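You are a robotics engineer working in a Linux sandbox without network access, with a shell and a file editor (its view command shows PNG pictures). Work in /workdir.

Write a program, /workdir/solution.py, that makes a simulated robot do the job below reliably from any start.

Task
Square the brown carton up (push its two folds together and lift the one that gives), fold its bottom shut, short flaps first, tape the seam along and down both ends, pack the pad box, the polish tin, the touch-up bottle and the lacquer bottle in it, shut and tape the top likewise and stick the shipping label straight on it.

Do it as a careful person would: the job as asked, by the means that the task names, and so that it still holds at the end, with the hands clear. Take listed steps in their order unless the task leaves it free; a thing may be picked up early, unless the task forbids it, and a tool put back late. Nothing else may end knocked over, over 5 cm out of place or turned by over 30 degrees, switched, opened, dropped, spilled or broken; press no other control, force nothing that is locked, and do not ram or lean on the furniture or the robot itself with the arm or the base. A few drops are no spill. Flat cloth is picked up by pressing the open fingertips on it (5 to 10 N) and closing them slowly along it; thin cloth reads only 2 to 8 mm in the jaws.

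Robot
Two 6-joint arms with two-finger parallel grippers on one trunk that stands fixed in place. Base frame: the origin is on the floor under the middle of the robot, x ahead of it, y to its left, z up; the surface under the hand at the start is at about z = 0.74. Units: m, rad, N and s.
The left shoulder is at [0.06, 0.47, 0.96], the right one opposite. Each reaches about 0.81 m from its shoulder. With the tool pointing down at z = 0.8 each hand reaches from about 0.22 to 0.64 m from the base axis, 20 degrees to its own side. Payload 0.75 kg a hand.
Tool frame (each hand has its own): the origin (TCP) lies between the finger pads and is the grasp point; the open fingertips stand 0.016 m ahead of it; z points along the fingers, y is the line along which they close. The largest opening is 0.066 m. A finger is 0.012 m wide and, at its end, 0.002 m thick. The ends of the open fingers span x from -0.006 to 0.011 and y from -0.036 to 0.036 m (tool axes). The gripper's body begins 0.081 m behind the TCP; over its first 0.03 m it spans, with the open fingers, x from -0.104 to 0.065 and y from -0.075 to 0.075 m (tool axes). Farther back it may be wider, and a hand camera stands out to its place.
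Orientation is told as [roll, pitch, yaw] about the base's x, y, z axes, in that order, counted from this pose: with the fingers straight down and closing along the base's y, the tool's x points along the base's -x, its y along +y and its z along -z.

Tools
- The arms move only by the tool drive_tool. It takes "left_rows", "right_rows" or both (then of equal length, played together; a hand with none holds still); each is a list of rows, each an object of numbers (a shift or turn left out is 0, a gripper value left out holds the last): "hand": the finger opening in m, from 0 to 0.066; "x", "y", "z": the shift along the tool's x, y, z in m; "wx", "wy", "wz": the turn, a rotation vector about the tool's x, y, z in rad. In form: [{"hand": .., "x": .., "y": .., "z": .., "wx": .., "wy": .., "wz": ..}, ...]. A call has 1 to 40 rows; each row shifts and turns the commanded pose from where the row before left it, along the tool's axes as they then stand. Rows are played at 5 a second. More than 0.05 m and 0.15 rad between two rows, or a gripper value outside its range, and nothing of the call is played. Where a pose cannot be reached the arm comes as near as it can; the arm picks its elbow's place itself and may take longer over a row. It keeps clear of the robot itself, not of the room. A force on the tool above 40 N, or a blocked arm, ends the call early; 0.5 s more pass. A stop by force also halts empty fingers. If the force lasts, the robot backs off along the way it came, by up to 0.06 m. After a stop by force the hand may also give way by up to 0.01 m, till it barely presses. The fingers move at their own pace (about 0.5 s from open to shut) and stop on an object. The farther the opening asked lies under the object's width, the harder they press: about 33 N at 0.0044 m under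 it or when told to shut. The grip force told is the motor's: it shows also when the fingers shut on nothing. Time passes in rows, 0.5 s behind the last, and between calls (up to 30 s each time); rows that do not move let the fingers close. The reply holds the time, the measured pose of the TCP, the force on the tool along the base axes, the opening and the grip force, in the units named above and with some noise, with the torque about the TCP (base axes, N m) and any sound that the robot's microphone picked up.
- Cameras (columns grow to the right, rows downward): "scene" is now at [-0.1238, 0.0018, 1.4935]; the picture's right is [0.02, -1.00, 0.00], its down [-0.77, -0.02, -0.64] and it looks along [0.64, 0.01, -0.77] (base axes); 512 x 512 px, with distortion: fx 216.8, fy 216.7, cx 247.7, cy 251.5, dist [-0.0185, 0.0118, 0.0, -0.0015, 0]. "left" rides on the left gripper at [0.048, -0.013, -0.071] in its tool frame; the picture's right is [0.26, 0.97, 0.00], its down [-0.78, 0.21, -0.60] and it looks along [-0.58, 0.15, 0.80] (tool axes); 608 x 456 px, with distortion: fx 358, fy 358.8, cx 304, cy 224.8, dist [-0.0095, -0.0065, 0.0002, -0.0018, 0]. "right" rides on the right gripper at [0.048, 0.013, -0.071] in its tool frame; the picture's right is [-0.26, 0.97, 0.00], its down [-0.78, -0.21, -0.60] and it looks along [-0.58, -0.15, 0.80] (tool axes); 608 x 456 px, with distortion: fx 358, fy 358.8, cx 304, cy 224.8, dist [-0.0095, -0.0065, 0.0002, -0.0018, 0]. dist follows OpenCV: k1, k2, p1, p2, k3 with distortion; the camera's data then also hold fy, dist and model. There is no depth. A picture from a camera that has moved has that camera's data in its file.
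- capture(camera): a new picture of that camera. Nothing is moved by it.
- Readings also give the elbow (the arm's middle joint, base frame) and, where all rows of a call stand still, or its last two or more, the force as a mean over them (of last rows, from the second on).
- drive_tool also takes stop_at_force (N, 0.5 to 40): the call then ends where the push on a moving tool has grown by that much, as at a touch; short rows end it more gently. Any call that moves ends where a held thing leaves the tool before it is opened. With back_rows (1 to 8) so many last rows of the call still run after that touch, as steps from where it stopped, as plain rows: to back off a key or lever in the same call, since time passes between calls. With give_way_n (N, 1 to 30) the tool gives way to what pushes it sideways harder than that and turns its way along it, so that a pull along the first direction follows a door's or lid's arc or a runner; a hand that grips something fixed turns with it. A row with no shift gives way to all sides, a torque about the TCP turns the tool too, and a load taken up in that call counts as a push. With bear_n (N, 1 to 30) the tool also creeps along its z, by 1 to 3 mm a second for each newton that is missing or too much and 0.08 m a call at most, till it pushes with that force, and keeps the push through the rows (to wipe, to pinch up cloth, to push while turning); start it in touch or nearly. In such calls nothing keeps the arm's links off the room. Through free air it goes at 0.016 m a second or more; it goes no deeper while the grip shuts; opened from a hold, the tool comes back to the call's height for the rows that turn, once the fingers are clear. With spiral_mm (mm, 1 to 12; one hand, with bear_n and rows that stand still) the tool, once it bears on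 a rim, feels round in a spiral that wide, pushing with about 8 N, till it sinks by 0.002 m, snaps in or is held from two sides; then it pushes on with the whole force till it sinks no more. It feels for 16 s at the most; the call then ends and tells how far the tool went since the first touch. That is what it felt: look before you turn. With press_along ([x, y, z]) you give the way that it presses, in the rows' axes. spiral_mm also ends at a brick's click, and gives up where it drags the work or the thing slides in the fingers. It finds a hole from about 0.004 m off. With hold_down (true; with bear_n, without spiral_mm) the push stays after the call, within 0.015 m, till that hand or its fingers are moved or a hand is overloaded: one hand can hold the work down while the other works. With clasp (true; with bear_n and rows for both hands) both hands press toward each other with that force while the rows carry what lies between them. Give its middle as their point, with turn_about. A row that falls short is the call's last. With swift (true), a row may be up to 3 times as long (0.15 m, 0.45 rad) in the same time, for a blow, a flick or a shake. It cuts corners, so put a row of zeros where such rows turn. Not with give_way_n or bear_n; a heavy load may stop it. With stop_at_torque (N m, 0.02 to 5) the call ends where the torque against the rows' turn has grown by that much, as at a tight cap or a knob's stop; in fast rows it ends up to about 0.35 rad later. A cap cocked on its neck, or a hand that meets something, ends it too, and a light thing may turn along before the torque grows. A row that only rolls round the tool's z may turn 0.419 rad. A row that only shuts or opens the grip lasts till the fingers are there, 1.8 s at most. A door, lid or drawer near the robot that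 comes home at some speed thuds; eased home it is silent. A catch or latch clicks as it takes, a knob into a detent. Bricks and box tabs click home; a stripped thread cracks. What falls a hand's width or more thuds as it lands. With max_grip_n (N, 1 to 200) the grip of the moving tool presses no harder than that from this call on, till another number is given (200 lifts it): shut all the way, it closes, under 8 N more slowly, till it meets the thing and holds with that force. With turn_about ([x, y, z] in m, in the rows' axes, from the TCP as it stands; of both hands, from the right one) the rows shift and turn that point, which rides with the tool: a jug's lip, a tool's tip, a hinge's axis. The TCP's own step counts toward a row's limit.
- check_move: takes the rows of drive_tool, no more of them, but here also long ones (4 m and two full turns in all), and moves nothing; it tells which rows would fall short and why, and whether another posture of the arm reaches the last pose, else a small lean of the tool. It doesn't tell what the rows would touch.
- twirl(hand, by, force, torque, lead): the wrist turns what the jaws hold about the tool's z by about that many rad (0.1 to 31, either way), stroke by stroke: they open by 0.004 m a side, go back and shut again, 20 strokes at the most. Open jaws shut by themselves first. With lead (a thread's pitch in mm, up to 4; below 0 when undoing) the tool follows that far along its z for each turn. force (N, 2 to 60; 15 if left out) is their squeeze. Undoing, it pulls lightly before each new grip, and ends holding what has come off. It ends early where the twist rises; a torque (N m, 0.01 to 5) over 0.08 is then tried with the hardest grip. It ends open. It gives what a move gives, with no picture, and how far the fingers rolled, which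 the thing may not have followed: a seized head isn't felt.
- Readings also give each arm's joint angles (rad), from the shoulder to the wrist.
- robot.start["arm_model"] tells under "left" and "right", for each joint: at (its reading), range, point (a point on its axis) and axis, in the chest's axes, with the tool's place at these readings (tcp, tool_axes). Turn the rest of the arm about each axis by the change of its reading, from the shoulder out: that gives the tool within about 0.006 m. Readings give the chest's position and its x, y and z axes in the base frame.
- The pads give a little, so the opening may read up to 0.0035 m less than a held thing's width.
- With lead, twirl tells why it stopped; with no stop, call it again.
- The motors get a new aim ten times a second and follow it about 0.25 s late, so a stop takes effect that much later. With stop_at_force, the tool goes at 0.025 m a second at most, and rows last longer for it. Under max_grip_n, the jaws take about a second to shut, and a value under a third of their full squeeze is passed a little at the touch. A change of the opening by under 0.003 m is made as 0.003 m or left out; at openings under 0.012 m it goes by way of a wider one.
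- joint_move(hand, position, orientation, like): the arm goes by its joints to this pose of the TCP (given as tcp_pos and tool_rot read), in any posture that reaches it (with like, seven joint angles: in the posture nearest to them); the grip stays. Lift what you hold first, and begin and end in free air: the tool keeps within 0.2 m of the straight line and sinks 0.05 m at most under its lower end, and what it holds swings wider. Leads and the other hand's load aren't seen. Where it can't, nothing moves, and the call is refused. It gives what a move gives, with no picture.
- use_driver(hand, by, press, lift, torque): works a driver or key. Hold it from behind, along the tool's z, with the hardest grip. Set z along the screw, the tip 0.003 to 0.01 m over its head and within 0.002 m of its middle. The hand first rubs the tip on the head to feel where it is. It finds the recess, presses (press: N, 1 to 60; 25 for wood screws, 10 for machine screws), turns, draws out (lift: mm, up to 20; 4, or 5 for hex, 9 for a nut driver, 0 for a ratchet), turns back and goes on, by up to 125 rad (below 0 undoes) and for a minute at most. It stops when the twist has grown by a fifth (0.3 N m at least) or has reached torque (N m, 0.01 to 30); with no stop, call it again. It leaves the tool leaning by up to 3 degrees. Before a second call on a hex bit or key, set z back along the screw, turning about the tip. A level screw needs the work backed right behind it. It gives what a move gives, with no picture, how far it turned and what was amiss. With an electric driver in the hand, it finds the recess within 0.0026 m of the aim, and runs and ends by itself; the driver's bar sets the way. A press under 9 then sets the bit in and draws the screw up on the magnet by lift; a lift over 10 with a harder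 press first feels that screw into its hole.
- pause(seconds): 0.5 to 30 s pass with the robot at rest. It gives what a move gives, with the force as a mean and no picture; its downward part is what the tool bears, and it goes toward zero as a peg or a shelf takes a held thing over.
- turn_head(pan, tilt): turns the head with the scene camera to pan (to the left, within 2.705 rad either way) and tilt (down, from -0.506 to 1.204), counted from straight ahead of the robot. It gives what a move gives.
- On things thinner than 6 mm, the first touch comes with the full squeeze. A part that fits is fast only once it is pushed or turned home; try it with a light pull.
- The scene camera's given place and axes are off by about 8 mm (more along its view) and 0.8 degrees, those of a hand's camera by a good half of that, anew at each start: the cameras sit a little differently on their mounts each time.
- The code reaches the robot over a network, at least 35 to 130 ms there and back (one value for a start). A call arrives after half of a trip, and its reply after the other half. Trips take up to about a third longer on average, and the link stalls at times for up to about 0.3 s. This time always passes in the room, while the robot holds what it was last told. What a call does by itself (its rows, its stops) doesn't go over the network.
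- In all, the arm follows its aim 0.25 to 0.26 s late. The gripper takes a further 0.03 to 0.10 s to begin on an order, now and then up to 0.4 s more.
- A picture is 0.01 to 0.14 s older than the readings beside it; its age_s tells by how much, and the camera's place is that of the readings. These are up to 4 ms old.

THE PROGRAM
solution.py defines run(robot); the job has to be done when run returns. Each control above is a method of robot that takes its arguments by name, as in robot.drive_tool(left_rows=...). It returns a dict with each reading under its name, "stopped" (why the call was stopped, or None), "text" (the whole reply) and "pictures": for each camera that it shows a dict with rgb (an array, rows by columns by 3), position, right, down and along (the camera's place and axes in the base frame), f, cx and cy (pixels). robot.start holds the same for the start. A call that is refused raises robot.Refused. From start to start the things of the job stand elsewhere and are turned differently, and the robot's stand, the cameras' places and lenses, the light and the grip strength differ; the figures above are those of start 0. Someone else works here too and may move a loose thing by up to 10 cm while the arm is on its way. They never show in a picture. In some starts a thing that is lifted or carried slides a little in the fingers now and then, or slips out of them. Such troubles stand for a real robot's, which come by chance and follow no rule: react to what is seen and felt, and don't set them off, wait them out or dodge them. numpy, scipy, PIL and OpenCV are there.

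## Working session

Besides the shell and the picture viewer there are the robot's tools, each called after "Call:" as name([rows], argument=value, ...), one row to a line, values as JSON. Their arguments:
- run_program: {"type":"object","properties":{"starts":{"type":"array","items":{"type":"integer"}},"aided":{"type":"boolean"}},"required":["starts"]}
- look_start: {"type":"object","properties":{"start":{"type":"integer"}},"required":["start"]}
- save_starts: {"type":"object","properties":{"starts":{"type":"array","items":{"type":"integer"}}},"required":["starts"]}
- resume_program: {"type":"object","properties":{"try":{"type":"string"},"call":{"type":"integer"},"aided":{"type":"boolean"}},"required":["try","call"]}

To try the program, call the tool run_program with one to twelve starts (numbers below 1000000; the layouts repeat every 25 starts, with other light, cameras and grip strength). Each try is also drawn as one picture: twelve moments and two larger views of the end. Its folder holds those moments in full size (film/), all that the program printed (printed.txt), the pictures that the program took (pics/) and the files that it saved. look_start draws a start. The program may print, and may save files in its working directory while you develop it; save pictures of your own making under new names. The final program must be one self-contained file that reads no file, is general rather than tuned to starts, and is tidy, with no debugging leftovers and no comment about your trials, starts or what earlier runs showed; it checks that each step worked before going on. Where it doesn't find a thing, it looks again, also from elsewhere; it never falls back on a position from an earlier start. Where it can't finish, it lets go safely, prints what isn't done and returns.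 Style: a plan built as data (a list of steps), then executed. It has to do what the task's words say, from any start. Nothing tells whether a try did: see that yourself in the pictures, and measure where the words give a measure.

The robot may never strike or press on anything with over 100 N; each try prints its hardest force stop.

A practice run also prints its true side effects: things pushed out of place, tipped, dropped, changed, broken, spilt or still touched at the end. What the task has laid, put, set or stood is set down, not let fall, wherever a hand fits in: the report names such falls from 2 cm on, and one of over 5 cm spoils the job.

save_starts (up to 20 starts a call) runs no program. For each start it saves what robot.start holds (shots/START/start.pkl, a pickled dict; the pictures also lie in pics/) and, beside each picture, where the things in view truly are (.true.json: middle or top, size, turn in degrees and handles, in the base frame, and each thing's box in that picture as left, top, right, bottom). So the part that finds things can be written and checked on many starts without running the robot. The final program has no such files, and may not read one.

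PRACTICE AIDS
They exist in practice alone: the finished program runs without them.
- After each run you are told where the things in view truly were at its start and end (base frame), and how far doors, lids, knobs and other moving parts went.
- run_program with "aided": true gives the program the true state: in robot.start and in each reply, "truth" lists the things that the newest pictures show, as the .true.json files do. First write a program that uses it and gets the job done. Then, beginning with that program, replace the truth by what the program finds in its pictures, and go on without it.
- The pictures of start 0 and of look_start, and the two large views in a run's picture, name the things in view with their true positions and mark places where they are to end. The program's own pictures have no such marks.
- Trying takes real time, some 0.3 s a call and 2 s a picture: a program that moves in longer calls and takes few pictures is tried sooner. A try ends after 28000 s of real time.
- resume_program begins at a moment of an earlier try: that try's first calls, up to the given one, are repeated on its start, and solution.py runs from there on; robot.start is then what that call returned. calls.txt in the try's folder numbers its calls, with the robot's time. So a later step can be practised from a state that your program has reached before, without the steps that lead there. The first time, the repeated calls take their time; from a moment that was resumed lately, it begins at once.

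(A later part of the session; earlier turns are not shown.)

```bash
cd /workdir; cat src/a_base.py src/b_drive.py
```

```text
"""Makes up a flat carton, tapes it, packs it and labels it, with two arms and three cameras.

Lengths are in metres and forces in newtons. Joint angles are in radians, all other angles in degrees.
"""
import itertools
import math
from collections import namedtuple

import cv2
import numpy as np
from scipy.ndimage import map_coordinates
from scipy.optimize import least_squares
from scipy.spatial.transform import Rotation

SIDES = ('left', 'right')
INWARD = {'left': -1.0, 'right': 1.0}       # the way along y from each arm to the robot's middle
TABLE = 0.74
WIDE = 0.066                                # the fingers' largest opening
ZERO = np.zeros(3)
UP = np.array([0.0, 0.0, 1.0])


class Failure(Exception):
    """A step did not do what it was meant to."""


class Stopped(Failure):
    """The robot ended a move early."""


def require(condition, complaint):
    if not condition:
        raise Failure(complaint)


# ---------------------------------------------------------------- geometry

def vec(*values):
    return np.array(values, float)


def norm(v):
    return float(np.linalg.norm(v))


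def unit(v):
    return np.asarray(v, float) / norm(v)


def sin(degrees):
    return math.sin(math.radians(degrees))


def cos(degrees):
    return math.cos(math.radians(degrees))


def heading(azimuth):
    return vec(cos(azimuth), sin(azimuth), 0)


def azimuth_of(v):
    return math.degrees(math.atan2(v[1], v[0]))


def wrap(degrees, period=360):
    return (degrees + period / 2) % period - period / 2


def rot_y(radians):
    c, s = math.cos(radians), math.sin(radians)
    return np.array([[c, 0, s], [0, 1, 0], [-s, 0, c]])


def rot_z(radians):
    c, s = math.cos(radians), math.sin(radians)
    return np.array([[c, -s, 0], [s, c, 0], [0, 0, 1]])


def yawed(degrees):
    return rot_z(math.radians(degrees))


def turn(rotation_vector):
    return cv2.Rodrigues(np.asarray(rotation_vector, float))[0]


def turn_about(axis, degrees):
    return turn(unit(axis) * math.radians(degrees))


def turn_between(first, second):
    """The rotation vector from one set of axes to another, in the first."""
    return Rotation.from_matrix(first.T @ second).as_rotvec()


def axes_from(z, x):
    z = unit(z)
    x = unit(x - z * np.dot(x, z))
    return np.c_[x, np.cross(z, x), z]


def leaning(toward, lean):
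    """Tool axes with the fingers down and pointing `lean` degrees toward a level direction.

    The bulky side of the hand (its -x) faces that direction too.
    """
    return axes_from(toward * sin(lean) - UP * cos(lean), -toward * cos(lean) - UP * sin(lean))


class Frame(namedtuple('Frame', 'p R')):
    """A place and three axes."""

    def at(self, *local):
        return self.p + self.R @ vec(*local)

    def place(self, points):
        return self.p + np.asarray(points, float) @ self.R.T

    def local(self, points):
        return (np.asarray(points, float) - self.p) @ self.R

    def __mul__(self, other):
        return Frame(self.place(other.p), self.R @ other.R)

    @property
    def inverse(self):
        return Frame(self.local(ZERO), self.R.T)

    @property
    def yaw(self):
        return azimuth_of(self.R[:, 0])


def level(x, y, z, yaw):
    return Frame(vec(x, y, z), yawed(yaw))


Block = namedtuple('Block', 'frame half')


def block(frame, xs, ys, zs):
    """The block that spans these ranges along a frame's axes."""
    span = np.array([xs, ys, zs], float)
    return Block(Frame(frame.place(span.mean(1)), frame.R), np.abs(span[:, 1] - span[:, 0]) / 2)


# ---------------------------------------------------------------- the arms' build

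BASE = Frame(ZERO, np.eye(3))
HAND_DOWN = np.diag([-1.0, 1.0, -1.0])
SHOULDER = {'left': vec(0.06, 0.47, 0.96), 'right': vec(0.06, -0.47, 0.96)}
UPPER_ARM, ELBOW_OFFSET, FOREARM, HAND = math.hypot(0.3, 0.06), math.atan2(0.06, 0.3), 0.3, 0.1997
JOINT_LOW = vec(-3.054, -1.815, 0.3, -3.054, -1.8326, -3.054)     # the elbow is kept a little bent
JOINT_HIGH = vec(3.054, 1.2217, 3.1067, 3.054, 2.199, 3.054)
TIP = 0.016                                                     # the fingertips, ahead of the TCP
TIP_BACK, TIP_MIDDLE, TIP_FRONT = -0.005, 0.001, 0.008          # and their span along the tool's x

# How far a joint stays behind its aim: by friction, under the arm's weight, and under a torque.
FRICTION = vec(0.0022, 0.003, 0.006, 0.0035, 0.004, 0.0025)
FRICTION_BY_LOAD = vec(0, 0.0017, 0, 0, 0, 0)
SAG = vec(0, 0.0031, 0.0026, 0.011, 0, 0)
STIFFNESS = vec(70, 420, 360, 60, 70, 12)

Posture = namedtuple('Posture', 'tool elbow wrist pivots axes')


def posture(side, q):
    sign, shoulder = INWARD[side], SHOULDER[side]
    base = rot_z(sign * q[0])
    elbow = shoulder + base @ rot_y(q[1] + ELBOW_OFFSET)[:, 2] * UPPER_ARM
    forearm = base @ rot_y(q[1] + q[2]) @ rot_z(sign * q[3])
    wrist = elbow + forearm[:, 2] * FOREARM
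    R = forearm @ rot_y(q[4]) @ rot_z(sign * q[5])
    axes = np.array([sign * UP, base[:, 1], base[:, 1], sign * forearm[:, 2], forearm[:, 1], sign * R[:, 2]])
    pivots = np.array([shoulder, shoulder, elbow, wrist, wrist, wrist])
    return Posture(Frame(wrist + R[:, 2] * HAND, R), elbow, wrist, pivots, axes)


def joint_choices(side, tool):
    """The joint angles that put the tool there: with the wrist bent either way, or none if it is too far."""
    sign = INWARD[side]
    reach = tool.p - tool.R[:, 2] * HAND - SHOULDER[side]
    bend = (reach @ reach - UPPER_ARM ** 2 - FOREARM ** 2) / (2 * UPPER_ARM * FOREARM)
    if abs(bend) > 1:
        return []
    bend = math.acos(bend)
    swing = math.atan2(reach[1], reach[0])
    slope = math.atan2(math.hypot(*reach[:2]), reach[2])
    slope -= math.atan2(FOREARM * math.sin(bend), UPPER_ARM + FOREARM * math.cos(bend))
    M = (rot_z(swing) @ rot_y(slope + bend)).T @ tool.R
    arm = sign * swing, slope - ELBOW_OFFSET, bend + ELBOW_OFFSET
    return [vec(*arm, sign * math.atan2(way * M[1, 2], way * M[0, 2]), way * math.acos(np.clip(M[2, 2], -1, 1)),
                sign * math.atan2(way * M[2, 1], -way * M[2, 0])) for way in (1, -1)]


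def joints_near(side, tool, q):
    return min(joint_choices(side, tool), key=lambda choice: np.abs(choice - q).max(), default=None)


def leeway(q):
    """How far the joints are from their ends; below zero where they cannot be set so."""
    return -1.0 if q is None else float(min((q - JOINT_LOW).min(), (JOINT_HIGH - q).min()))


def trace(side, tools, q):
    """The joint angles for a run of tool poses, going on from q; None where the arm cannot follow."""
    track = []
    for tool in tools:
        before, q = q, joints_near(side, tool, q)
        if leeway(q) <= 0 or np.abs(q - before).max() > 1.2:
            return None
        track.append(q)
    return track


def best_start(side, tools):
    """The joint angles to begin a run of tool poses with, and the least leeway that the run then has."""
    best, best_score, best_leeway = None, -math.inf, -1.0
    for q in joint_choices(side, tools[0]):
        track = trace(side, tools, q)
        if track:
            least = min(map(leeway, track))
            score = min(least, 0.25) - 0.02 * abs(q[3])
            if score > best_score:
                best, best_score, best_leeway = q, score, least
    return best, best_leeway


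def joint_torques(arm_posture, point, force):
    return (np.cross(point - arm_posture.pivots, force) * arm_posture.axes).sum(1)


def weight_torques(arm_posture):
    tool, elbow, wrist, pivots, _ = arm_posture
    links = ((0.8, pivots[0] + (elbow - pivots[0]) * 0.68), (0.32, elbow + (wrist - elbow) * 0.35),
             (0.41, elbow + (wrist - elbow) * 0.8), (0.12, tool.at(0, 0, -0.155)), (0.6, tool.at(-0.015, 0, -0.095)))
    return sum(joint_torques(arm_posture, middle, -9.81 * mass * UP) * (np.arange(6) <= last)
               for last, (mass, middle) in enumerate(links, 1))


def hand_balls(opening):
    """Balls (x, y, z, radius, in tool axes) that fill out the fingers, the gripper and its cameras."""
    finger = ((0.001, 0.002, 0.008, 0.008), (0.003, 0.005, -0.01, 0.012),
              (0.003, 0.01, -0.035, 0.018), (-0.002, 0.014, -0.065, 0.026))
    balls = [(x, way * (opening / 2 + y), z, radius) for way in (-1, 1) for x, y, z, radius in finger]
    balls += [(0, y, -0.099, 0.026) for y in (-0.056, -0.019, 0.019, 0.056)]
    balls += [(0.046, 0, -0.08, 0.026), (-0.08, 0, -0.106, 0.033), (-0.045, 0, -0.135, 0.03),
              (0, 0, -0.135, 0.04), (0, 0, -0.17, 0.038), (0, 0, -0.2, 0.042)]
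    return np.array(balls)


def arm_balls(side, q, on_hand):
    """The balls of a whole arm in the base frame; `on_hand` are those that ride with the tool."""
    tool, elbow, wrist, _, _ = posture(side, q)
    shares = np.linspace(0.16, 1, 6)[:, None]
    links = np.r_[wrist + (elbow - wrist) * shares, elbow + (SHOULDER[side] - elbow) * shares[:3]]
    return np.r_[np.c_[tool.place(on_hand[:, :3]), on_hand[:, 3]], np.c_[links, np.full(len(links), 0.045)]]


def gaps_to_blocks(balls, blocks):
    """For each block, how far the nearest ball is from it."""
    middles, axes, halves = (np.array(part) for part in zip(*((b.frame.p, b.frame.R, b.half) for b in blocks)))
    over = np.abs((balls[None, :, :3] - middles[:, None]) @ axes) - halves[:, None]
    return (np.linalg.norm(np.maximum(over, 0), axis=2) + np.minimum(over.max(2), 0) - balls[:, 3]).min(1)


def gap_between(first, second):
    apart = np.linalg.norm(first[:, None, :3] - second[None, :, :3], axis=2)
    return (apart - first[:, None, 3] - second[None, :, 3]).min()


# ---------------------------------------------------------------- moving the arms

# Where the tool is to be, how its fingers stand (None: as they are) and what it is to push with.
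Way = namedtuple('Way', 'p R opening force', defaults=(None, ZERO))

# What a hand holds: the balls that fill it out, its mass and middle, and the point that it works with.
Load = namedtuple('Load', 'balls mass middle point', defaults=(0.0, ZERO, ZERO))
EMPTY = Load(np.zeros((0, 4)))

FIXTURES = [block(BASE, (0, 2), (-2, 2), (TABLE - 0.1, TABLE)),         # the table
            block(BASE, (-0.4, 0.19), (-0.62, 0.62), (0.79, 0.83)),     # the robot's deck
            block(BASE, (-0.1, 0.16), (0.37, 0.57), (0.83, 0.92)),      # the arms' feet
            block(BASE, (-0.1, 0.16), (-0.57, -0.37), (0.83, 0.92)),
            block(BASE, (-0.3, -0.06), (-0.08, 0.08), (0.83, 1.6))]     # the head's post
CLEARANCE = 0.025


def fingertips_at(point, R, corner=TIP_MIDDLE, opening=None, force=ZERO):
    return Way(point - R @ vec(corner, 0, TIP), R, opening, force)


def raised(way, height):
    return way._replace(p=way.p + UP * height)


def rows_between(first, second, step):
    """How many rows the move from one way to another takes."""
    return max(norm(second.p - first.p) / step, norm(turn_between(first.R, second.R)) / min(0.12, 8 * step))


def ways_through(side, pose, keys):
    return [pose(side, *key) for a, b in zip(keys, keys[1:]) for key in np.linspace(a, b, 13)]


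class Arm:
    """One arm: where it is meant to be, and the aim that gets its soft, misread joints there."""

    def __init__(self, side, reply):
        self.side = side
        self.offset = np.zeros(6)       # true joint angles less those read
        self.mount = np.zeros(6)        # the camera's turn and shift on the hand
        self.load = EMPTY
        self.opening = WIDE
        self.restart(reply)

    def restart(self, reply):
        """Takes the arm as it stands; its aim is no longer known exactly."""
        self.aim = self.read_tool(reply)
        self.q = self.true_joints(reply)
        self.slack = np.zeros(6)        # which way each joint last moved
        self.trim = np.zeros(6)
        self.force = ZERO
        self.aim_known = False

    def read_tool(self, reply):
        R = Rotation.from_euler('xyz', reply[self.side + '_tool_rot']).as_matrix() @ HAND_DOWN
        return Frame(vec(*reply[self.side + '_tcp_pos']), R)

    def read_joints(self, reply):
        rough = np.delete(vec(*reply[self.side + '_joint angles']), 2)
        fine = joints_near(self.side, self.read_tool(reply), rough)
        return fine if fine is not None and np.abs(fine - rough).max() < 0.05 else rough

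    def true_joints(self, reply):
        return self.read_joints(reply) + self.offset

    @property
    def way(self):
        return Way(*posture(self.side, self.q).tool)

    def balls(self, q=None, opening=None):
        on_hand = np.r_[hand_balls(self.opening if opening is None else opening), self.load.balls]
        return arm_balls(self.side, self.q if q is None else q, on_hand)

    def advance(self, q, force):
        """Goes on to the next joint angles and returns the aim for them."""
        now = posture(self.side, q)
        weight = weight_torques(now)
        friction = FRICTION + FRICTION_BY_LOAD * np.abs(weight)
        self.slack = np.clip(self.slack + 2 * (q - self.q) / friction, -1, 1)
        self.q, self.force = q, force
        torque = joint_torques(now, now.tool.place(self.load.point), force)
        torque += joint_torques(now, now.tool.place(self.load.middle), 9.81 * self.load.mass * UP)
        lead = self.slack * friction - SAG * weight + torque / STIFFNESS + self.trim
        self.aim = posture(self.side, q - self.offset + lead).tool
        return self.aim


class Body:
    """Both arms, moved in true coordinates and round the things on the table."""

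    def __init__(self, robot):
        self.robot = robot
        self.reply = robot.start
        self.arms = {side: Arm(side, self.reply) for side in SIDES}
        self.things = {}                # name: the blocks that it takes up
        self.sounds = []
        self.random = np.random.default_rng(0)

    # readings

    def tool(self, side):
        return posture(side, self.arms[side].true_joints(self.reply)).tool

    def miss(self, side):
        """From where the tool is meant to be to where it is."""
        return self.tool(side).p - self.arms[side].way.p

    def opening(self, side):
        return self.reply[side + '_opening']

    def take(self, reply):
        self.reply = reply
        for line in reply['text'].splitlines():
            if line.startswith('heard:'):
                self.sounds += [sound.strip() for sound in line[6:].split(',')]
        if reply['stopped'] or 'out of reach' in reply['text']:
            for arm in self.arms.values():
                arm.restart(reply)
            raise Stopped(reply['stopped'] or 'a hand fell short')

    # moves that are given row by row

    def play(self, tracks, **options):
        """Plays, for each side, a list of (joint angles, opening, force)."""
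        length = max(len(track) for track in tracks.values())
        rows = {side: [] for side in tracks}
        for i in range(length):
            steps = {}
            for side, track in tracks.items():
                arm, (q, opening, force) = self.arms[side], track[min(i, len(track) - 1)]
                before = arm.aim
                after = arm.advance(q, force)
                steps[side] = before.R, after.p - before.p, turn_between(before.R, after.R), opening
            parts = 1 + int(max(max(norm(shift) / 0.048, norm(spin) / 0.145) for _, shift, spin, _ in steps.values()))
            for side, (R, shift, spin, opening) in steps.items():
                for part in range(parts):
                    values = np.r_[shift @ R @ turn(spin * part / parts), spin] / parts
                    rows[side].append(dict(zip(('x', 'y', 'z', 'wx', 'wy', 'wz'), values.tolist())))
                    if opening is not None:
                        rows[side][-1]['hand'] = self.arms[side].opening = float(opening)
        for first in range(0, len(rows[side]), 40):
            self.take(self.robot.drive_tool(**{s + '_rows': r[first:first + 40] for s, r in rows.items()}, **options))

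    def follow(self, ways, **options):
        """Plays, for each side, a list of ways, one a row."""
        tracks = {}
        for side, track in ways.items():
            joints = trace(side, track, self.arms[side].q)
            require(joints, f'the {side} hand cannot reach')
            tracks[side] = [(q, way.opening, way.force) for q, way in zip(joints, track)]
        self.play(tracks, **options)

    def sweep(self, sides, pose, keys, step=0.008):
        """Moves through `pose(side, *key)` as its numbers run evenly from key to key."""
        keys = [vec(*key) for key in keys]
        between, joints = [], {side: [self.arms[side].q] for side in sides}
        for first, last in zip(keys, keys[1:]):
            count = 1
            for side in sides:
                ways = [pose(side, *key) for key in np.linspace(first, last, 13)]
                joints[side] = trace(side, ways, joints[side][-1])
                require(joints[side], f'the {side} hand cannot reach')
                count = max(count, sum(rows_between(a, b, step) for a, b in zip(ways, ways[1:])),
                            norm(ways[-1].force - ways[0].force) / 2.5,
                            12 * np.abs(np.diff(joints[side], axis=0)).max() / 0.2)
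            between += list(np.linspace(first, last, math.ceil(count - 0.01) + 1)[1:])
        self.follow({side: [pose(side, *key) for key in between] for side in sides})

    def glide(self, goals, step=0.02, **options):
        """Moves each side's tool in a straight line to its way."""
        starts = {side: self.arms[side].way._replace(force=self.arms[side].force) for side in goals}
        count = max(max(rows_between(starts[s], goals[s], step), norm(goals[s].force - starts[s].force) / 4, 1)
                    for s in goals)
        shares = np.linspace(0, 1, math.ceil(count - 0.01) + 1)[1:]
        self.follow({side: [Way(a.p + (b.p - a.p) * k, a.R @ turn(turn_between(a.R, b.R) * k), b.opening,
                                a.force + (b.force - a.force) * k) for k in shares]
                     for side, a, b in ((s, starts[s], goals[s]) for s in goals)}, **options)

    def shift(self, side, by, step=0.02):
        way = self.arms[side].way
        self.glide({side: way._replace(p=way.p + by)}, step)

    def grip(self, side, opening, **options):
        arm = self.arms[side]
        self.play({side: [(arm.q, opening, arm.force)] * 4}, **options)

    def wait(self, seconds):
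        self.take(self.robot.pause(seconds=seconds))

    def settle(self, *sides):
        """Works off what the joints still lack; for hands in free air."""
        for _ in range(2):
            tracks = {}
            for side in sides:
                arm = self.arms[side]
                lack = arm.q - arm.true_joints(self.reply)
                if norm(self.miss(side)) > 0.0012 or np.abs(lack).max() > 0.012:
                    arm.trim = np.clip(arm.trim + lack, -0.02, 0.02)
                    arm.slack = np.where(np.abs(lack) > 0.002, np.sign(lack), arm.slack)
                    tracks[side] = [(arm.q, None, arm.force)] * 2
            if not tracks:
                return
            self.play(tracks)

    # moves through free air

    def blocks(self, ignore=()):
        return FIXTURES + [b for name, blocks in self.things.items() if name not in ignore for b in blocks]

    def room(self, side, q, opening=None, ignore=()):
        """The gaps from an arm, set so, to all blocks and to the other arm."""
        balls = self.arms[side].balls(q, opening)
        other = self.arms['right' if side == 'left' else 'left']
        return np.r_[gaps_to_blocks(balls, self.blocks(ignore)), gap_between(balls, other.balls())]

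    def route(self, side, goal, opening):
        """Joint angles to pass through on a free way to `goal`."""
        start = self.arms[side].q
        ends = [(self.room(side, q, opening), posture(side, q).tool.p) for q in (start, goal)]

        def is_free(a, b):
            for q in np.linspace(a, b, 3 + int(np.abs(b - a).max() / 0.04))[1:-1]:
                place = posture(side, q).tool.p
                needed = np.minimum(*(gaps + 0.15 * norm(place - end) for gaps, end in ends)) - 0.004
                if (self.room(side, q, opening) < np.minimum(needed, CLEARANCE)).any():
                    return False
            return True

        def nearby(q, spread):
            tool = posture(side, q).tool
            moved = tool.p + UP * self.random.uniform(0, 0.2) - tool.R[:, 2] * self.random.uniform(0, 0.06)
            found = joints_near(side, Frame(moved + self.random.normal(0, spread, 3), tool.R), q)
            usable = leeway(found) > 0.03 and np.abs(found - q).max() < 1.5
            return found if usable else np.clip(q + self.random.normal(0, 4 * spread, 6), JOINT_LOW, JOINT_HIGH)

        if is_free(start, goal):
            return [goal]
        for spread in np.linspace(0.005, 0.15, 400):
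            path = [start, nearby(start, spread), nearby((start + goal) / 2, spread), nearby(goal, spread), goal]
            if all(is_free(a, b) for a, b in zip(path, path[1:])):
                for i in (2, 1, 1):
                    if i + 1 < len(path) and is_free(path[i - 1], path[i + 1]):
                        del path[i]
                return path[1:]
        raise Failure(f'no free way for the {side} arm')

    def anchor(self, side):
        """Gives the arm an aim in absolute terms, so that rows count from a known pose again."""
        arm = self.arms[side]
        arm.trim = np.zeros(6)
        aim = arm.advance(arm.q, ZERO)
        orientation = Rotation.from_matrix(aim.R @ HAND_DOWN).as_euler('xyz')
        self.take(self.robot.joint_move(hand=side, position=aim.p.tolist(), orientation=orientation.tolist(),
                                        like=np.insert(arm.q - arm.offset, 2, 0).tolist()))
        arm.aim_known = True

    def track_to(self, side, ways, step):
        arm, way = self.arms[side], ways[0]
        goal, _ = best_start(side, ways)
        require(goal is not None, f'the {side} hand cannot reach')
        path = [arm.q] + self.route(side, goal, max(arm.opening, way.opening or 0))
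        track = []
        for a, b in zip(path, path[1:]):
            tools = [posture(side, q).tool for q in np.linspace(a, b, 11)]
            count = max(10 * max(rows_between(u, v, step) for u, v in zip(tools, tools[1:])), np.abs(b - a).max() / 0.15)
            track += [(q, way.opening, ZERO) for q in np.linspace(a, b, 2 + int(count))[1:]]
        return track

    def travel(self, goals, step=0.035):
        """Takes each side's tool through free air to the first of its ways, in a posture that suits them all."""
        for side in goals:
            if not self.arms[side].aim_known:
                self.anchor(side)
            self.arms[side].trim = np.zeros(6)
        tracks = {side: self.track_to(side, ways, step) for side, ways in goals.items()}
        if len(tracks) == 2:
            pairs = ([self.arms[s].balls(t[min(i, len(t) - 1)][0], WIDE) for s, t in tracks.items()]
                     for i in range(max(map(len, tracks.values()))))
            gaps = [gap_between(*pair) for pair in pairs]
            if min(gaps) < min(CLEARANCE, gaps[0] - 0.004, gaps[-1] - 0.004):
                for side, ways in goals.items():
                    self.travel({side: ways}, step)
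                return
        self.play(tracks)

    def approach(self, sides, pose, *runs):
        """Travels to where these runs of keys begin."""
        keys = [key for run in runs for key in run]
        self.travel({side: ways_through(side, pose, keys) for side in sides})

    def rest(self, *sides):
        """Takes hands up and to their own side, out of the other's and the head's way."""
        self.travel({side: [Way(vec(0.3, -0.42 * INWARD[side], 1.06), HAND_DOWN)] for side in sides})
```

```bash
cd /workdir; cat src/c_see.py src/d_carton.py src/e_tape.py src/f_goods.py; cat dev/hook.py dev/exp.py
```

```text
LENGTH, WIDTH, HEIGHT, FLAP, CARD = 0.2, 0.14, 0.101, 0.07, 0.003
Good = namedtuple('Good', 'name length width height grasp_x grasp_z squeeze place lean')
GOODS = (Good('pad box', 0.07, 0.042, 0.028, -0.02, 0.014, 12, (0.038, 0, 0), 15),
         Good('polish tin', 0.052, 0.052, 0.026, 0, 0.012, 15, (-0.036, 0, 0), -5),
         Good('touch-up bottle', 0.03, 0.03, 0.074, 0, 0.058, 15, (-0.004, 0.043, 90), 15),
         Good('lacquer bottle', 0.03, 0.03, 0.074, 0, 0.058, 15, (-0.004, -0.043, -90), 0))
# ---------------------------------------------------------------- the standing carton
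# Its frame lies in the middle of its upper rim, with x along the seam.

def stand_box(job, box, flaps=FLAP, flare=0.0):
    """Notes where the carton stands, and how high and wide its upper flaps reach."""
    job.box = box
    job.body.things['carton'] = [block(box, (-LENGTH / 2 - CARD, LENGTH / 2 + CARD),
                                       (-WIDTH / 2 - CARD - flare, WIDTH / 2 + CARD + flare),
                                       (TABLE - box.p[2], flaps))]


def cage_way(side, x, y, z, yaw, lift, gap):
    """The open fingers either side of one of two opposite corners."""
    box, sign = level(x, y, z, yaw), INWARD[side]
    inward = sign * box.R @ unit((1, 1, 0))
    corner = box.at(-sign * (LENGTH / 2 + CARD), -sign * (WIDTH / 2 + CARD), lift - 0.0185)
    return fingertips_at(corner + inward * (0.031 - gap), leaning(inward, 35), TIP_BACK, WIDE)


def slide_box(job, goal):
    """Slides and turns the standing carton, caged between the hands by two corners."""
    start = job.box
    here = (*start.p, start.yaw)
    there = (*goal.p[:2], start.p[2], goal.yaw + (5 if goal.yaw > start.yaw + 15 else 0))     # it lags this way round
    keys = [(*here, 0.03, 0.05), (*here, 0, 0.02), (*here, 0, 0.003),
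            (*there, 0, 0.003), (*there, 0, 0.02), (*there, 0.03, 0.05)]
    job.body.approach(SIDES, cage_way, keys)
    job.body.sweep(SIDES, cage_way, keys, step=0.009)


def clasp_way(side, x, y, z, yaw, roll, gap, force):
    """The open fingertips flat on one end wall; at roll 0 the hand's bulky side is up."""
    axis = heading(yaw)
    inward, across = INWARD[side] * axis, turn_about(axis, roll) @ -UP
    tilt = np.interp(roll, (0, 180), (8, -8))
    R = axes_from(inward * cos(tilt) + across * sin(tilt), across)
    point = vec(x, y, z) - inward * (LENGTH / 2 + CARD + gap + 0.006 * abs(sin(tilt)))
    return fingertips_at(point, R, opening=WIDE, force=inward * force)


def roll_box(job, start, end, height):
    """Clasps the carton by its end walls, lifts it, rolls it and sets it down.

    `start` and `end` are the point between the hands, its yaw and the hands' roll.
    """
    body, force = job.body, 5
    high_start, high_end = ((*key[:2], height, *key[3:]) for key in (start, end))
    near_start, near_end = ((*key[:2], key[2] + 0.03, *key[3:]) for key in (start, end))
    lift = [(*near_start, 0.035, 0), (*start, 0.012, 0), (*start, 0.004, 0), (*start, 0, 0),
            (*start, 0, force / 2), (*start, 0, force), (*high_start, 0, force)]
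    roll = [lift[-1], (*high_end, 0, force)]
    lower = [roll[-1], (*end, 0, force), (*end, 0, 0), (*end, 0.015, 0), (*near_end, 0.035, 0)]
    body.approach(SIDES, clasp_way, lift, roll, lower)
    body.sweep(SIDES, clasp_way, lift)
    job.note('lifted')
    body.sweep(SIDES, clasp_way, roll, step=0.011)
    job.note('rolled')
    body.sweep(SIDES, clasp_way, lower, step=0.007)


def flap_way(hinge, out, R, opening, angle, radius, gap, push, face=1):
    """The fingertips on a flap that is folded in by `angle`: on its outer face (1) or its inner (-1)."""
    along = UP * cos(angle) - out * sin(angle)
    normal = face * (out * cos(angle) + UP * sin(angle))
    point = hinge + along * radius + normal * (CARD * (face > 0) + gap + 0.006 * abs(normal @ R[:, 0]))
    return fingertips_at(point, R, opening=opening, force=-normal * push)


def short_flap_pose(box):
    def pose(side, angle, radius, gap, push):
        out = -INWARD[side] * box.R[:, 0]
        R = leaning(out, -np.interp(angle, (90, 140), (20, 12)))
        return flap_way(box.p + out * LENGTH / 2 - UP * CARD, out, R, 0.0, angle, radius, gap, push)
    return pose


def long_flap_pose(box, face=1):
    def pose(side, angle, radius, gap, push):
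        out = -INWARD[side] * box.R[:, 1]
        R = leaning(-out, 45 if face > 0 else np.interp(angle, (-75, 0), (25, 38)))
        return flap_way(box.p + out * WIDTH / 2, out, R, WIDE, angle, radius, gap, push, face)
    return pose


def bend_flaps(job, pose, near, bend, seconds, away):
    """Both hands come near a pair of flaps, bend them, hold them so and leave them."""
    body = job.body
    bend, away = near[-1:] + bend, bend[-1:] + away
    body.approach(SIDES, pose, near, bend, away)
    body.sweep(SIDES, pose, near)
    body.settle(*SIDES)
    body.sweep(SIDES, pose, bend, step=0.004)
    job.note('bent')
    body.wait(seconds)
    body.sweep(SIDES, pose, away, step=0.006)


def fold_short_flaps(job):
    """Folds both short flaps far in and holds them, so that they spring back to about level."""
    bend_flaps(job, short_flap_pose(job.box), near=[(0, 0.06, 0.025, 0), (0, 0.05, 0.008, 0)],
               bend=[(5, 0.05, 0, 0), (45, 0.05, 0, 2), (90, 0.04, 0, 3), (142, 0.03, 0, 4)], seconds=25,
               away=[(120, 0.03, 0.002, 0), (70, 0.035, 0.004, 0), (70, 0.035, 0.04, 0)])


def fold_long_flaps(job, flare=0):
    """Folds both long flaps down; they spring back half way."""
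    bend_flaps(job, long_flap_pose(job.box),
               near=[(-flare, 0.055, 0.03, 0), (-flare, 0.045, 0.015, 0), (-flare, 0.045, 0.004, 0)],
               bend=[(18 - flare, 0.045, 0, 4), (30, 0.045, 0, 7), (90, 0.045, 0, 7)], seconds=8,
               away=[(45, 0.045, 0, 0), (30, 0.045, 0, 0), (30, 0.06, 0.03, 0)])


def flare_long_flaps(job):
    """Bends both long flaps outward, so that a hand fits between them."""
    bend_flaps(job, long_flap_pose(job.box, face=-1), near=[(0, 0.1, 0.02, 0), (0, 0.055, 0.02, 0)],
               bend=[(0, 0.055, 0.008, 0), (-25, 0.055, 0.003, 4), (-50, 0.053, 0, 6), (-80, 0.05, 0, 6)], seconds=3,
               away=[(-45, 0.053, 0, 0), (-30, 0.055, 0.015, 0), (-30, 0.085, 0.04, 0)])


# ---------------------------------------------------------------- taping
# The gun's frame lies in its roller, with x away from the handle, y toward the roll and z up as it lies.

def gun_grasp(x, y, z, pitch):
    return Frame(vec(x, y, z), rot_y(-math.radians(pitch)) @ HAND_DOWN @ yawed(180))


GUN_GRASP = gun_grasp(-0.187, 0.0316, -0.003, 10)       # the tool as it takes the lying gun
GUN_HANGING = gun_grasp(-0.193, 0.033, -0.007, 52)      # and once the gun has swung down to its stop
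GUN_BALLS = np.array([(x, y, z, 0.018) for x, y in ((0, 0), (-0.012, 0.018), (-0.035, 0.03)) for z in (-0.014, 0.014)]
                     + [(-0.105 + 0.027 * cos(a), 0.06 + 0.027 * sin(a), 0, 0.034) for a in range(0, 360, 60)]
                     + [(x, 0.0316, 0, 0.02) for x in np.linspace(-0.17, -0.283, 5)])


def gun_load(grasp):
    balls = np.c_[grasp.local(GUN_BALLS[:, :3]), GUN_BALLS[:, 3]]
    return Load(balls, 0.35, grasp.local((-0.11, 0.04, 0)), grasp.local(ZERO))


def gun_pose(box, grasp):
    """The roller at `along` and `height` from the middle of the lid, the handle raised by `pitch`."""
    def pose(_, along, height, pitch, push_along, push_up):
        seam = box.R[:, 0]
        x, y = -seam * cos(pitch) - UP * sin(pitch), -seam * sin(pitch) + UP * cos(pitch)
        gun = Frame(box.at(along, 0, CARD + height), np.c_[x, y, np.cross(x, y)])
        return Way(*(gun * grasp), force=seam * push_along + UP * push_up)
    return pose


def hold_pose(box):
    """The right hand's open fingertips on the lid, one on each long flap."""
    def pose(_, along, across, height, push):
        R = leaning(heading(box.yaw + 40), 30)
        return fingertips_at(box.at(along, across, CARD + height), R, TIP_FRONT, WIDE, -UP * push)
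    return pose


TAIL = 0.055
GUN_NEAR = [(-0.142, -0.01, 92, 0, 0), (-0.13, -TAIL, 92, 0, 0)]
GUN_UP_WALL = [GUN_NEAR[-1], (-0.115, -TAIL, 92, 0, 0), (-0.115, -TAIL, 92, 5, 0), (-0.115, -0.012, 92, 5, 1),
               (-0.115, -0.004, 92, 0, 1), (-0.117, 0.017, 92, 0, 1), (-0.095, 0.017, 92, 1, 0),
               (-0.092, 0.012, 92, 0, -7), (-0.08, 0.012, 92, 1, -8)]
GUN_ALONG = [GUN_UP_WALL[-1], (0, 0.012, 62, 1, -8), (0.088, 0.012, 38, 1, -8)]
GUN_DOWN_WALL = [GUN_ALONG[-1], (0.1, 0.012, 35, 1, -6), (0.112, 0.01, 35, 2, 0), (0.123, 0.006, 35, 2, 0),
                 (0.123, -0.012, 35, 0, -1), (0.115, -0.012, 35, -5, -1), (0.115, -0.03, 35, -5, -2),
                 (0.115, -TAIL - 0.003, 35, -5, -2)]
GUN_CUT = [GUN_DOWN_WALL[-1], (0.115, -TAIL, 58, -5, 0)]
GUN_AWAY = [GUN_CUT[-1], (0.115, -TAIL, 58, 0, 0), (0.135, -0.05, 58, 0, 0), (0.135, 0.03, 58, 0, 0)]
HOLD_FAR = [(0.06, 0, 0.07, 0), (0.06, 0, 0.04, 0), (0.06, 0, 0, 20)]
HOLD_ASIDE = [HOLD_FAR[-1], (0.06, 0, 0, 0), (0.06, 0, 0.03, 0), (-0.03, -0.16, 0.05, 0)]
HOLD_NEAR = [HOLD_ASIDE[-1], (-0.05, 0, 0.04, 0), (-0.05, 0, 0.005, 0), (-0.05, 0, 0, 0), (-0.05, 0, 0, 15)]
HOLD_AWAY = [HOLD_NEAR[-1], (-0.05, 0, 0, 0), (-0.05, 0, 0.03, 0), HOLD_ASIDE[-1]]
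GUN_KEYS = GUN_NEAR + GUN_UP_WALL + GUN_ALONG + GUN_DOWN_WALL + GUN_CUT + GUN_AWAY
HOLD_KEYS = HOLD_FAR + HOLD_ASIDE + HOLD_NEAR + HOLD_AWAY


# ---------------------------------------------------------------- the goods
# A good's frame lies in the middle of its underside; the pad box's x runs along its length.

def note_good(job, good, frame):
    job.places[good.name] = frame
    job.body.things[good.name] = [block(frame, (-good.length / 2, good.length / 2),
                                        (-good.width / 2, good.width / 2), (0, good.height))]


def grasp_way(good, frame, lean, opening=None):
    """The fingers either side of the good, the hand's bulky side toward the frame's x."""
    R = frame.R @ leaning(vec(1, 0, 0), lean)
    return fingertips_at(frame.at(good.grasp_x, 0, good.grasp_z), R, opening=opening)


def above(side, way, height):
    """A way over another, leaning away from the shoulder as far as the arm's reach needs."""
    high = raised(way, height)
    sideways = np.cross(way.p - SHOULDER[side], UP)
    for lean in range(0, 40, 3):
        leant = high._replace(R=turn_about(sideways, lean) @ way.R)
        if max(map(leeway, joint_choices(side, leant)), default=-1) > 0.2:
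            return leant
    return high


def descent(side, way, height):
    return [above(side, way, height * share) for share in np.linspace(1, 0.1, 10)] + [way]


def ease_of(job, side, way, ignore):
    """The arm's leeway and its gap to other things at a grasp, or None if it cannot go down there."""
    ways = descent(side, way, 0.09)
    start, least = best_start(side, ways)
    if least < 0.1:
        return None
    q = trace(side, ways, start)[-1]
    gap = job.body.room(side, q, WIDE, ignore)[1:-1].min()
    lowest = job.body.arms[side].balls(q)[8:]
    if gap < 0.006 or abs(q[4]) < 0.2 or (lowest[:, 2] - lowest[:, 3]).min() < TABLE + 0.005:
        return None
    return min(least, 0.4) + 15 * min(gap, 0.03) - 0.08 * abs(q[5]) - 0.05 * abs(q[3])


def facings(good, frame):
    """The frames that a good may be taken in."""
    return [frame * level(0, 0, 0, yaw) for yaw in range(0, 360, 15 if good.length == good.width else 180)]


def best_grasp(job, good, frame, leans, sides=SIDES):
    """The easiest grasp with the first of these leans that has one: side, frame and lean."""
    for lean in leans:
        options = [(ease, side, facing) for side in sides for facing in facings(good, frame)
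                   if (ease := ease_of(job, side, grasp_way(good, facing, lean), [good.name])) is not None]
        if options:
            return (*max(options, key=lambda option: option[0])[1:], lean)
    return None


def pick_good(job, good, side, facing, lean):
    body = job.body
    way = grasp_way(good, facing, lean, min(WIDE, good.width + 0.024))
    ways = descent(side, way, 0.07)
    body.travel({side: ways})
    body.follow({side: ways[1:8:2]})
    body.settle(side)
    body.follow({side: ways[8:]})
    body.grip(side, 0.0, max_grip_n=good.squeeze)
    body.wait(0.5)
    print('held', body.opening(side), body.miss(side))
    del body.things[good.name]
    middle = Frame(way.p, way.R).local(facing.at(0, 0, good.height / 2))
    body.arms[side].load = Load(np.array([[*middle, norm((good.length, good.height)) / 2]]))
    body.arms[side].opening = good.width
    body.follow({side: [w._replace(opening=None) for w in ways[-2::-1]]})


def set_good(job, good, side, facing, lean, height):
    body = job.body
    ways = descent(side, grasp_way(good, facing, lean), height)
    body.travel({side: ways}, step=0.025)
    body.follow({side: ways[1:7]})
    body.settle(side)
    for way in ways[7:]:
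        body.glide({side: way}, step=0.006)
    job.note('down')
    body.arms[side].load = EMPTY
    body.grip(side, min(WIDE, body.opening(side) + 0.014), max_grip_n=200)
    body.follow({side: ways[-2::-1]})


# ======== dev only
import pickle, glob, time, traceback
np.set_printoptions(suppress=True, linewidth=200, precision=4)
class Proxy:
    def __init__(s, robot, n=0):
        s._r = robot; s.start = robot.start; s.Refused = robot.Refused; s.n = n; s.truth = robot.start.get('truth'); s.ncap = 0; s.last = robot.start; s.tag = ''
    def __getattr__(s, name):
        if name.startswith('_'): raise AttributeError(name)
        f = getattr(s._r, name)
        def call(**k):
            r = f(**k); s.n += 1
            if r.get('truth'): s.truth = r['truth']
            if name == 'capture':
                c = k['camera']; pickle.dump(dict(cam=c, tag=s.tag, n=s.n, pic=r['pictures'][c], rep={a: v for a, v in s.last.items() if a not in ('pictures', 'text', 'truth')}, truth=r.get('truth')), open('cap%03d.pkl' % s.ncap, 'wb')); s.ncap += 1
            else:
                s.last = r
                for l in r['text'].split('\n'):
                    if l and not l.startswith(('left_', 'right_', 'time:', 'chest ', 'head pan', 'left joints allow', 'right joints allow', 'stops so far', 'truth')): print('   >', s.n, l[:160])
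            return r
        return call
def truths(job): return {x['name'].replace('brown carton', 'c').replace(' ', '_'): x for x in job.body.robot.truth or []}
def tt(job, tag='', more=(), cam='scene'):
    r = job.body.robot; r.tag = tag
    if cam: r.capture(camera=cam)
    t = truths(job); o = []
    for n, x in t.items():
        if 'now' in x and (abs(x['now']) > 1.5 or 'wall' in n) and 'back_wall' not in n: o.append('%s=%d' % (''.join(w[0] for w in n.replace('back', 'k').split('_')[1:3]), x['now']))
    o.sort()
    if 'c_inside' in t: o.append('in %s y%d' % (t['c_inside']['top'], t['c_inside']['yaw']))
    for n in ('c',) + tuple(more):
        if n in t: x = t[n]; o.append('%s %s y%d t%d' % (n, x['centre'], x['yaw'], x['tilt']))
    print('  T#%d' % r.n, tag, ' '.join(o), '| miss', *[np.round(job.body.miss(s) * 1000).astype(int) for s in SIDES])
def true_box(job, z, near):
    t = truths(job); c = t['c']; yaw = near + wrap(c['yaw'] - near, 180); n = heading(yaw + 90)
    k = next(x for m, x in t.items() if m.startswith('c_') and 'centre' in x and 'front' not in m)
    p = vec(*c['centre']) + n * 0.0715 * np.sign((vec(*k['centre']) - c['centre']) @ n)
    if 'c_left_wall' in t and 'c_right_wall' in t: p = (vec(*t['c_left_wall']['centre']) + t['c_right_wall']['centre']) / 2
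    return level(p[0], p[1], z, yaw)
def save(job, name):
    r = job.body.robot; job.body.robot = None; rep = job.body.reply; job.body.reply = {k: v for k, v in rep.items() if k != 'pictures'}
    open('state%04d.pkl' % r.n, 'wb').write(dumps(job))
    job.body.robot = r; job.body.reply = rep; print('== saved at call', r.n, 't=%d' % rep.get('time', 0), name)
import io
class P_(pickle.Pickler):
    def persistent_id(s, o):
        if (isinstance(o, type) or callable(o)) and getattr(o, '__name__', None) in globals() and globals()[o.__name__] is o: return o.__name__
class U_(pickle.Unpickler):
    def persistent_load(s, n): return globals()[n]
def dumps(o): f = io.BytesIO(); P_(f).dump(o); return f.getvalue()
def load(robot, run, call):
    job = U_(open(glob.glob('/workdir/runs/%03d_start*/state%04d.pkl' % (run, call) if isinstance(run, int) else '/workdir/runs/%s/state%04d.pkl' % (run, call))[0], 'rb')).load()
    job.body.robot = Proxy(robot, call); return job
DQ1 = {'left': [-0.2, -0.1, 0.5, 0.2, -0.9, -3.2], 'right': [1.0, 0.1, -0.3, -2.9, -0.2, -1.5]}
def look_way(side, target, direction, dist, right):
    s = -INWARD[side]; cam = Frame(vec(0.048, -0.013 * s, -0.071), axes_from(vec(-0.58, 0.15 * s, 0.80), vec(0.26 * s, 0.97, 0)))
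    d = unit(direction); return Way(*(Frame(np.asarray(target) - d * dist, axes_from(d, vec(*right))) * cam.inverse))
class J:
    def note(s, tag): tt(s, tag, [g.name.replace(' ', '_') for g in GOODS if g.name == s.cur])
def run(robot):
    job = load(robot, 57, 197); b = job.body; job.places = {}; job.cur = None
    box = level(.344, .024, .8425, 45); stand_box(job, box, flare=0.05)
    b.rest(*SIDES); tt(job)
    for g in GOODS:
        t = truths(job)[g.name.replace(' ', '_')]; note_good(job, g, level(*t['centre'][:2], TABLE, t['yaw']))
    for g in GOODS:
        job.cur = g.name; t0 = time.time()
        got = best_grasp(job, g, job.places[g.name], [g.lean])
        if not got:
            side, facing, lean = best_grasp(job, g, job.places[g.name], (10, 20, 30, 40, 50, 55)); print(g.name, 'stage', side, facing.yaw, lean, time.time() - t0)
            b.travel({side: [above(side, grasp_way(g, facing, lean, WIDE), 0.09)]}); tt(job, 'pre', cam=side)
            pick_good(job, g, side, facing, lean); tt(job, 'held', cam=side)
            to = level(.42, -.45, TABLE + 0.002, 5) if side == 'right' else level(.33, .27, TABLE + 0.002, -35)
            set_good(job, g, side, to, lean, 0.07); job.note('staged')
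            t = truths(job)[g.name.replace(' ', '_')]; note_good(job, g, level(*t['centre'][:2], TABLE, t['yaw']))
            got = best_grasp(job, g, job.places[g.name], [g.lean])
        side, facing, lean = got; print(g.name, side, facing.yaw, lean)
        b.travel({side: [above(side, grasp_way(g, facing, lean, WIDE), 0.09)]}); tt(job, 'pre', cam=side)
        pick_good(job, g, side, facing, lean)
        floor = .7475 if g.height < .05 else .745
        to = box * level(g.place[0], g.place[1], floor + 0.004 - box.p[2], g.place[2]); print('to', to.p, to.yaw)
        set_good(job, g, side, to, lean, 0.17); tt(job, 'in', [g.name.replace(' ', '_')], cam=side); b.rest(side); save(job, g.name)
```

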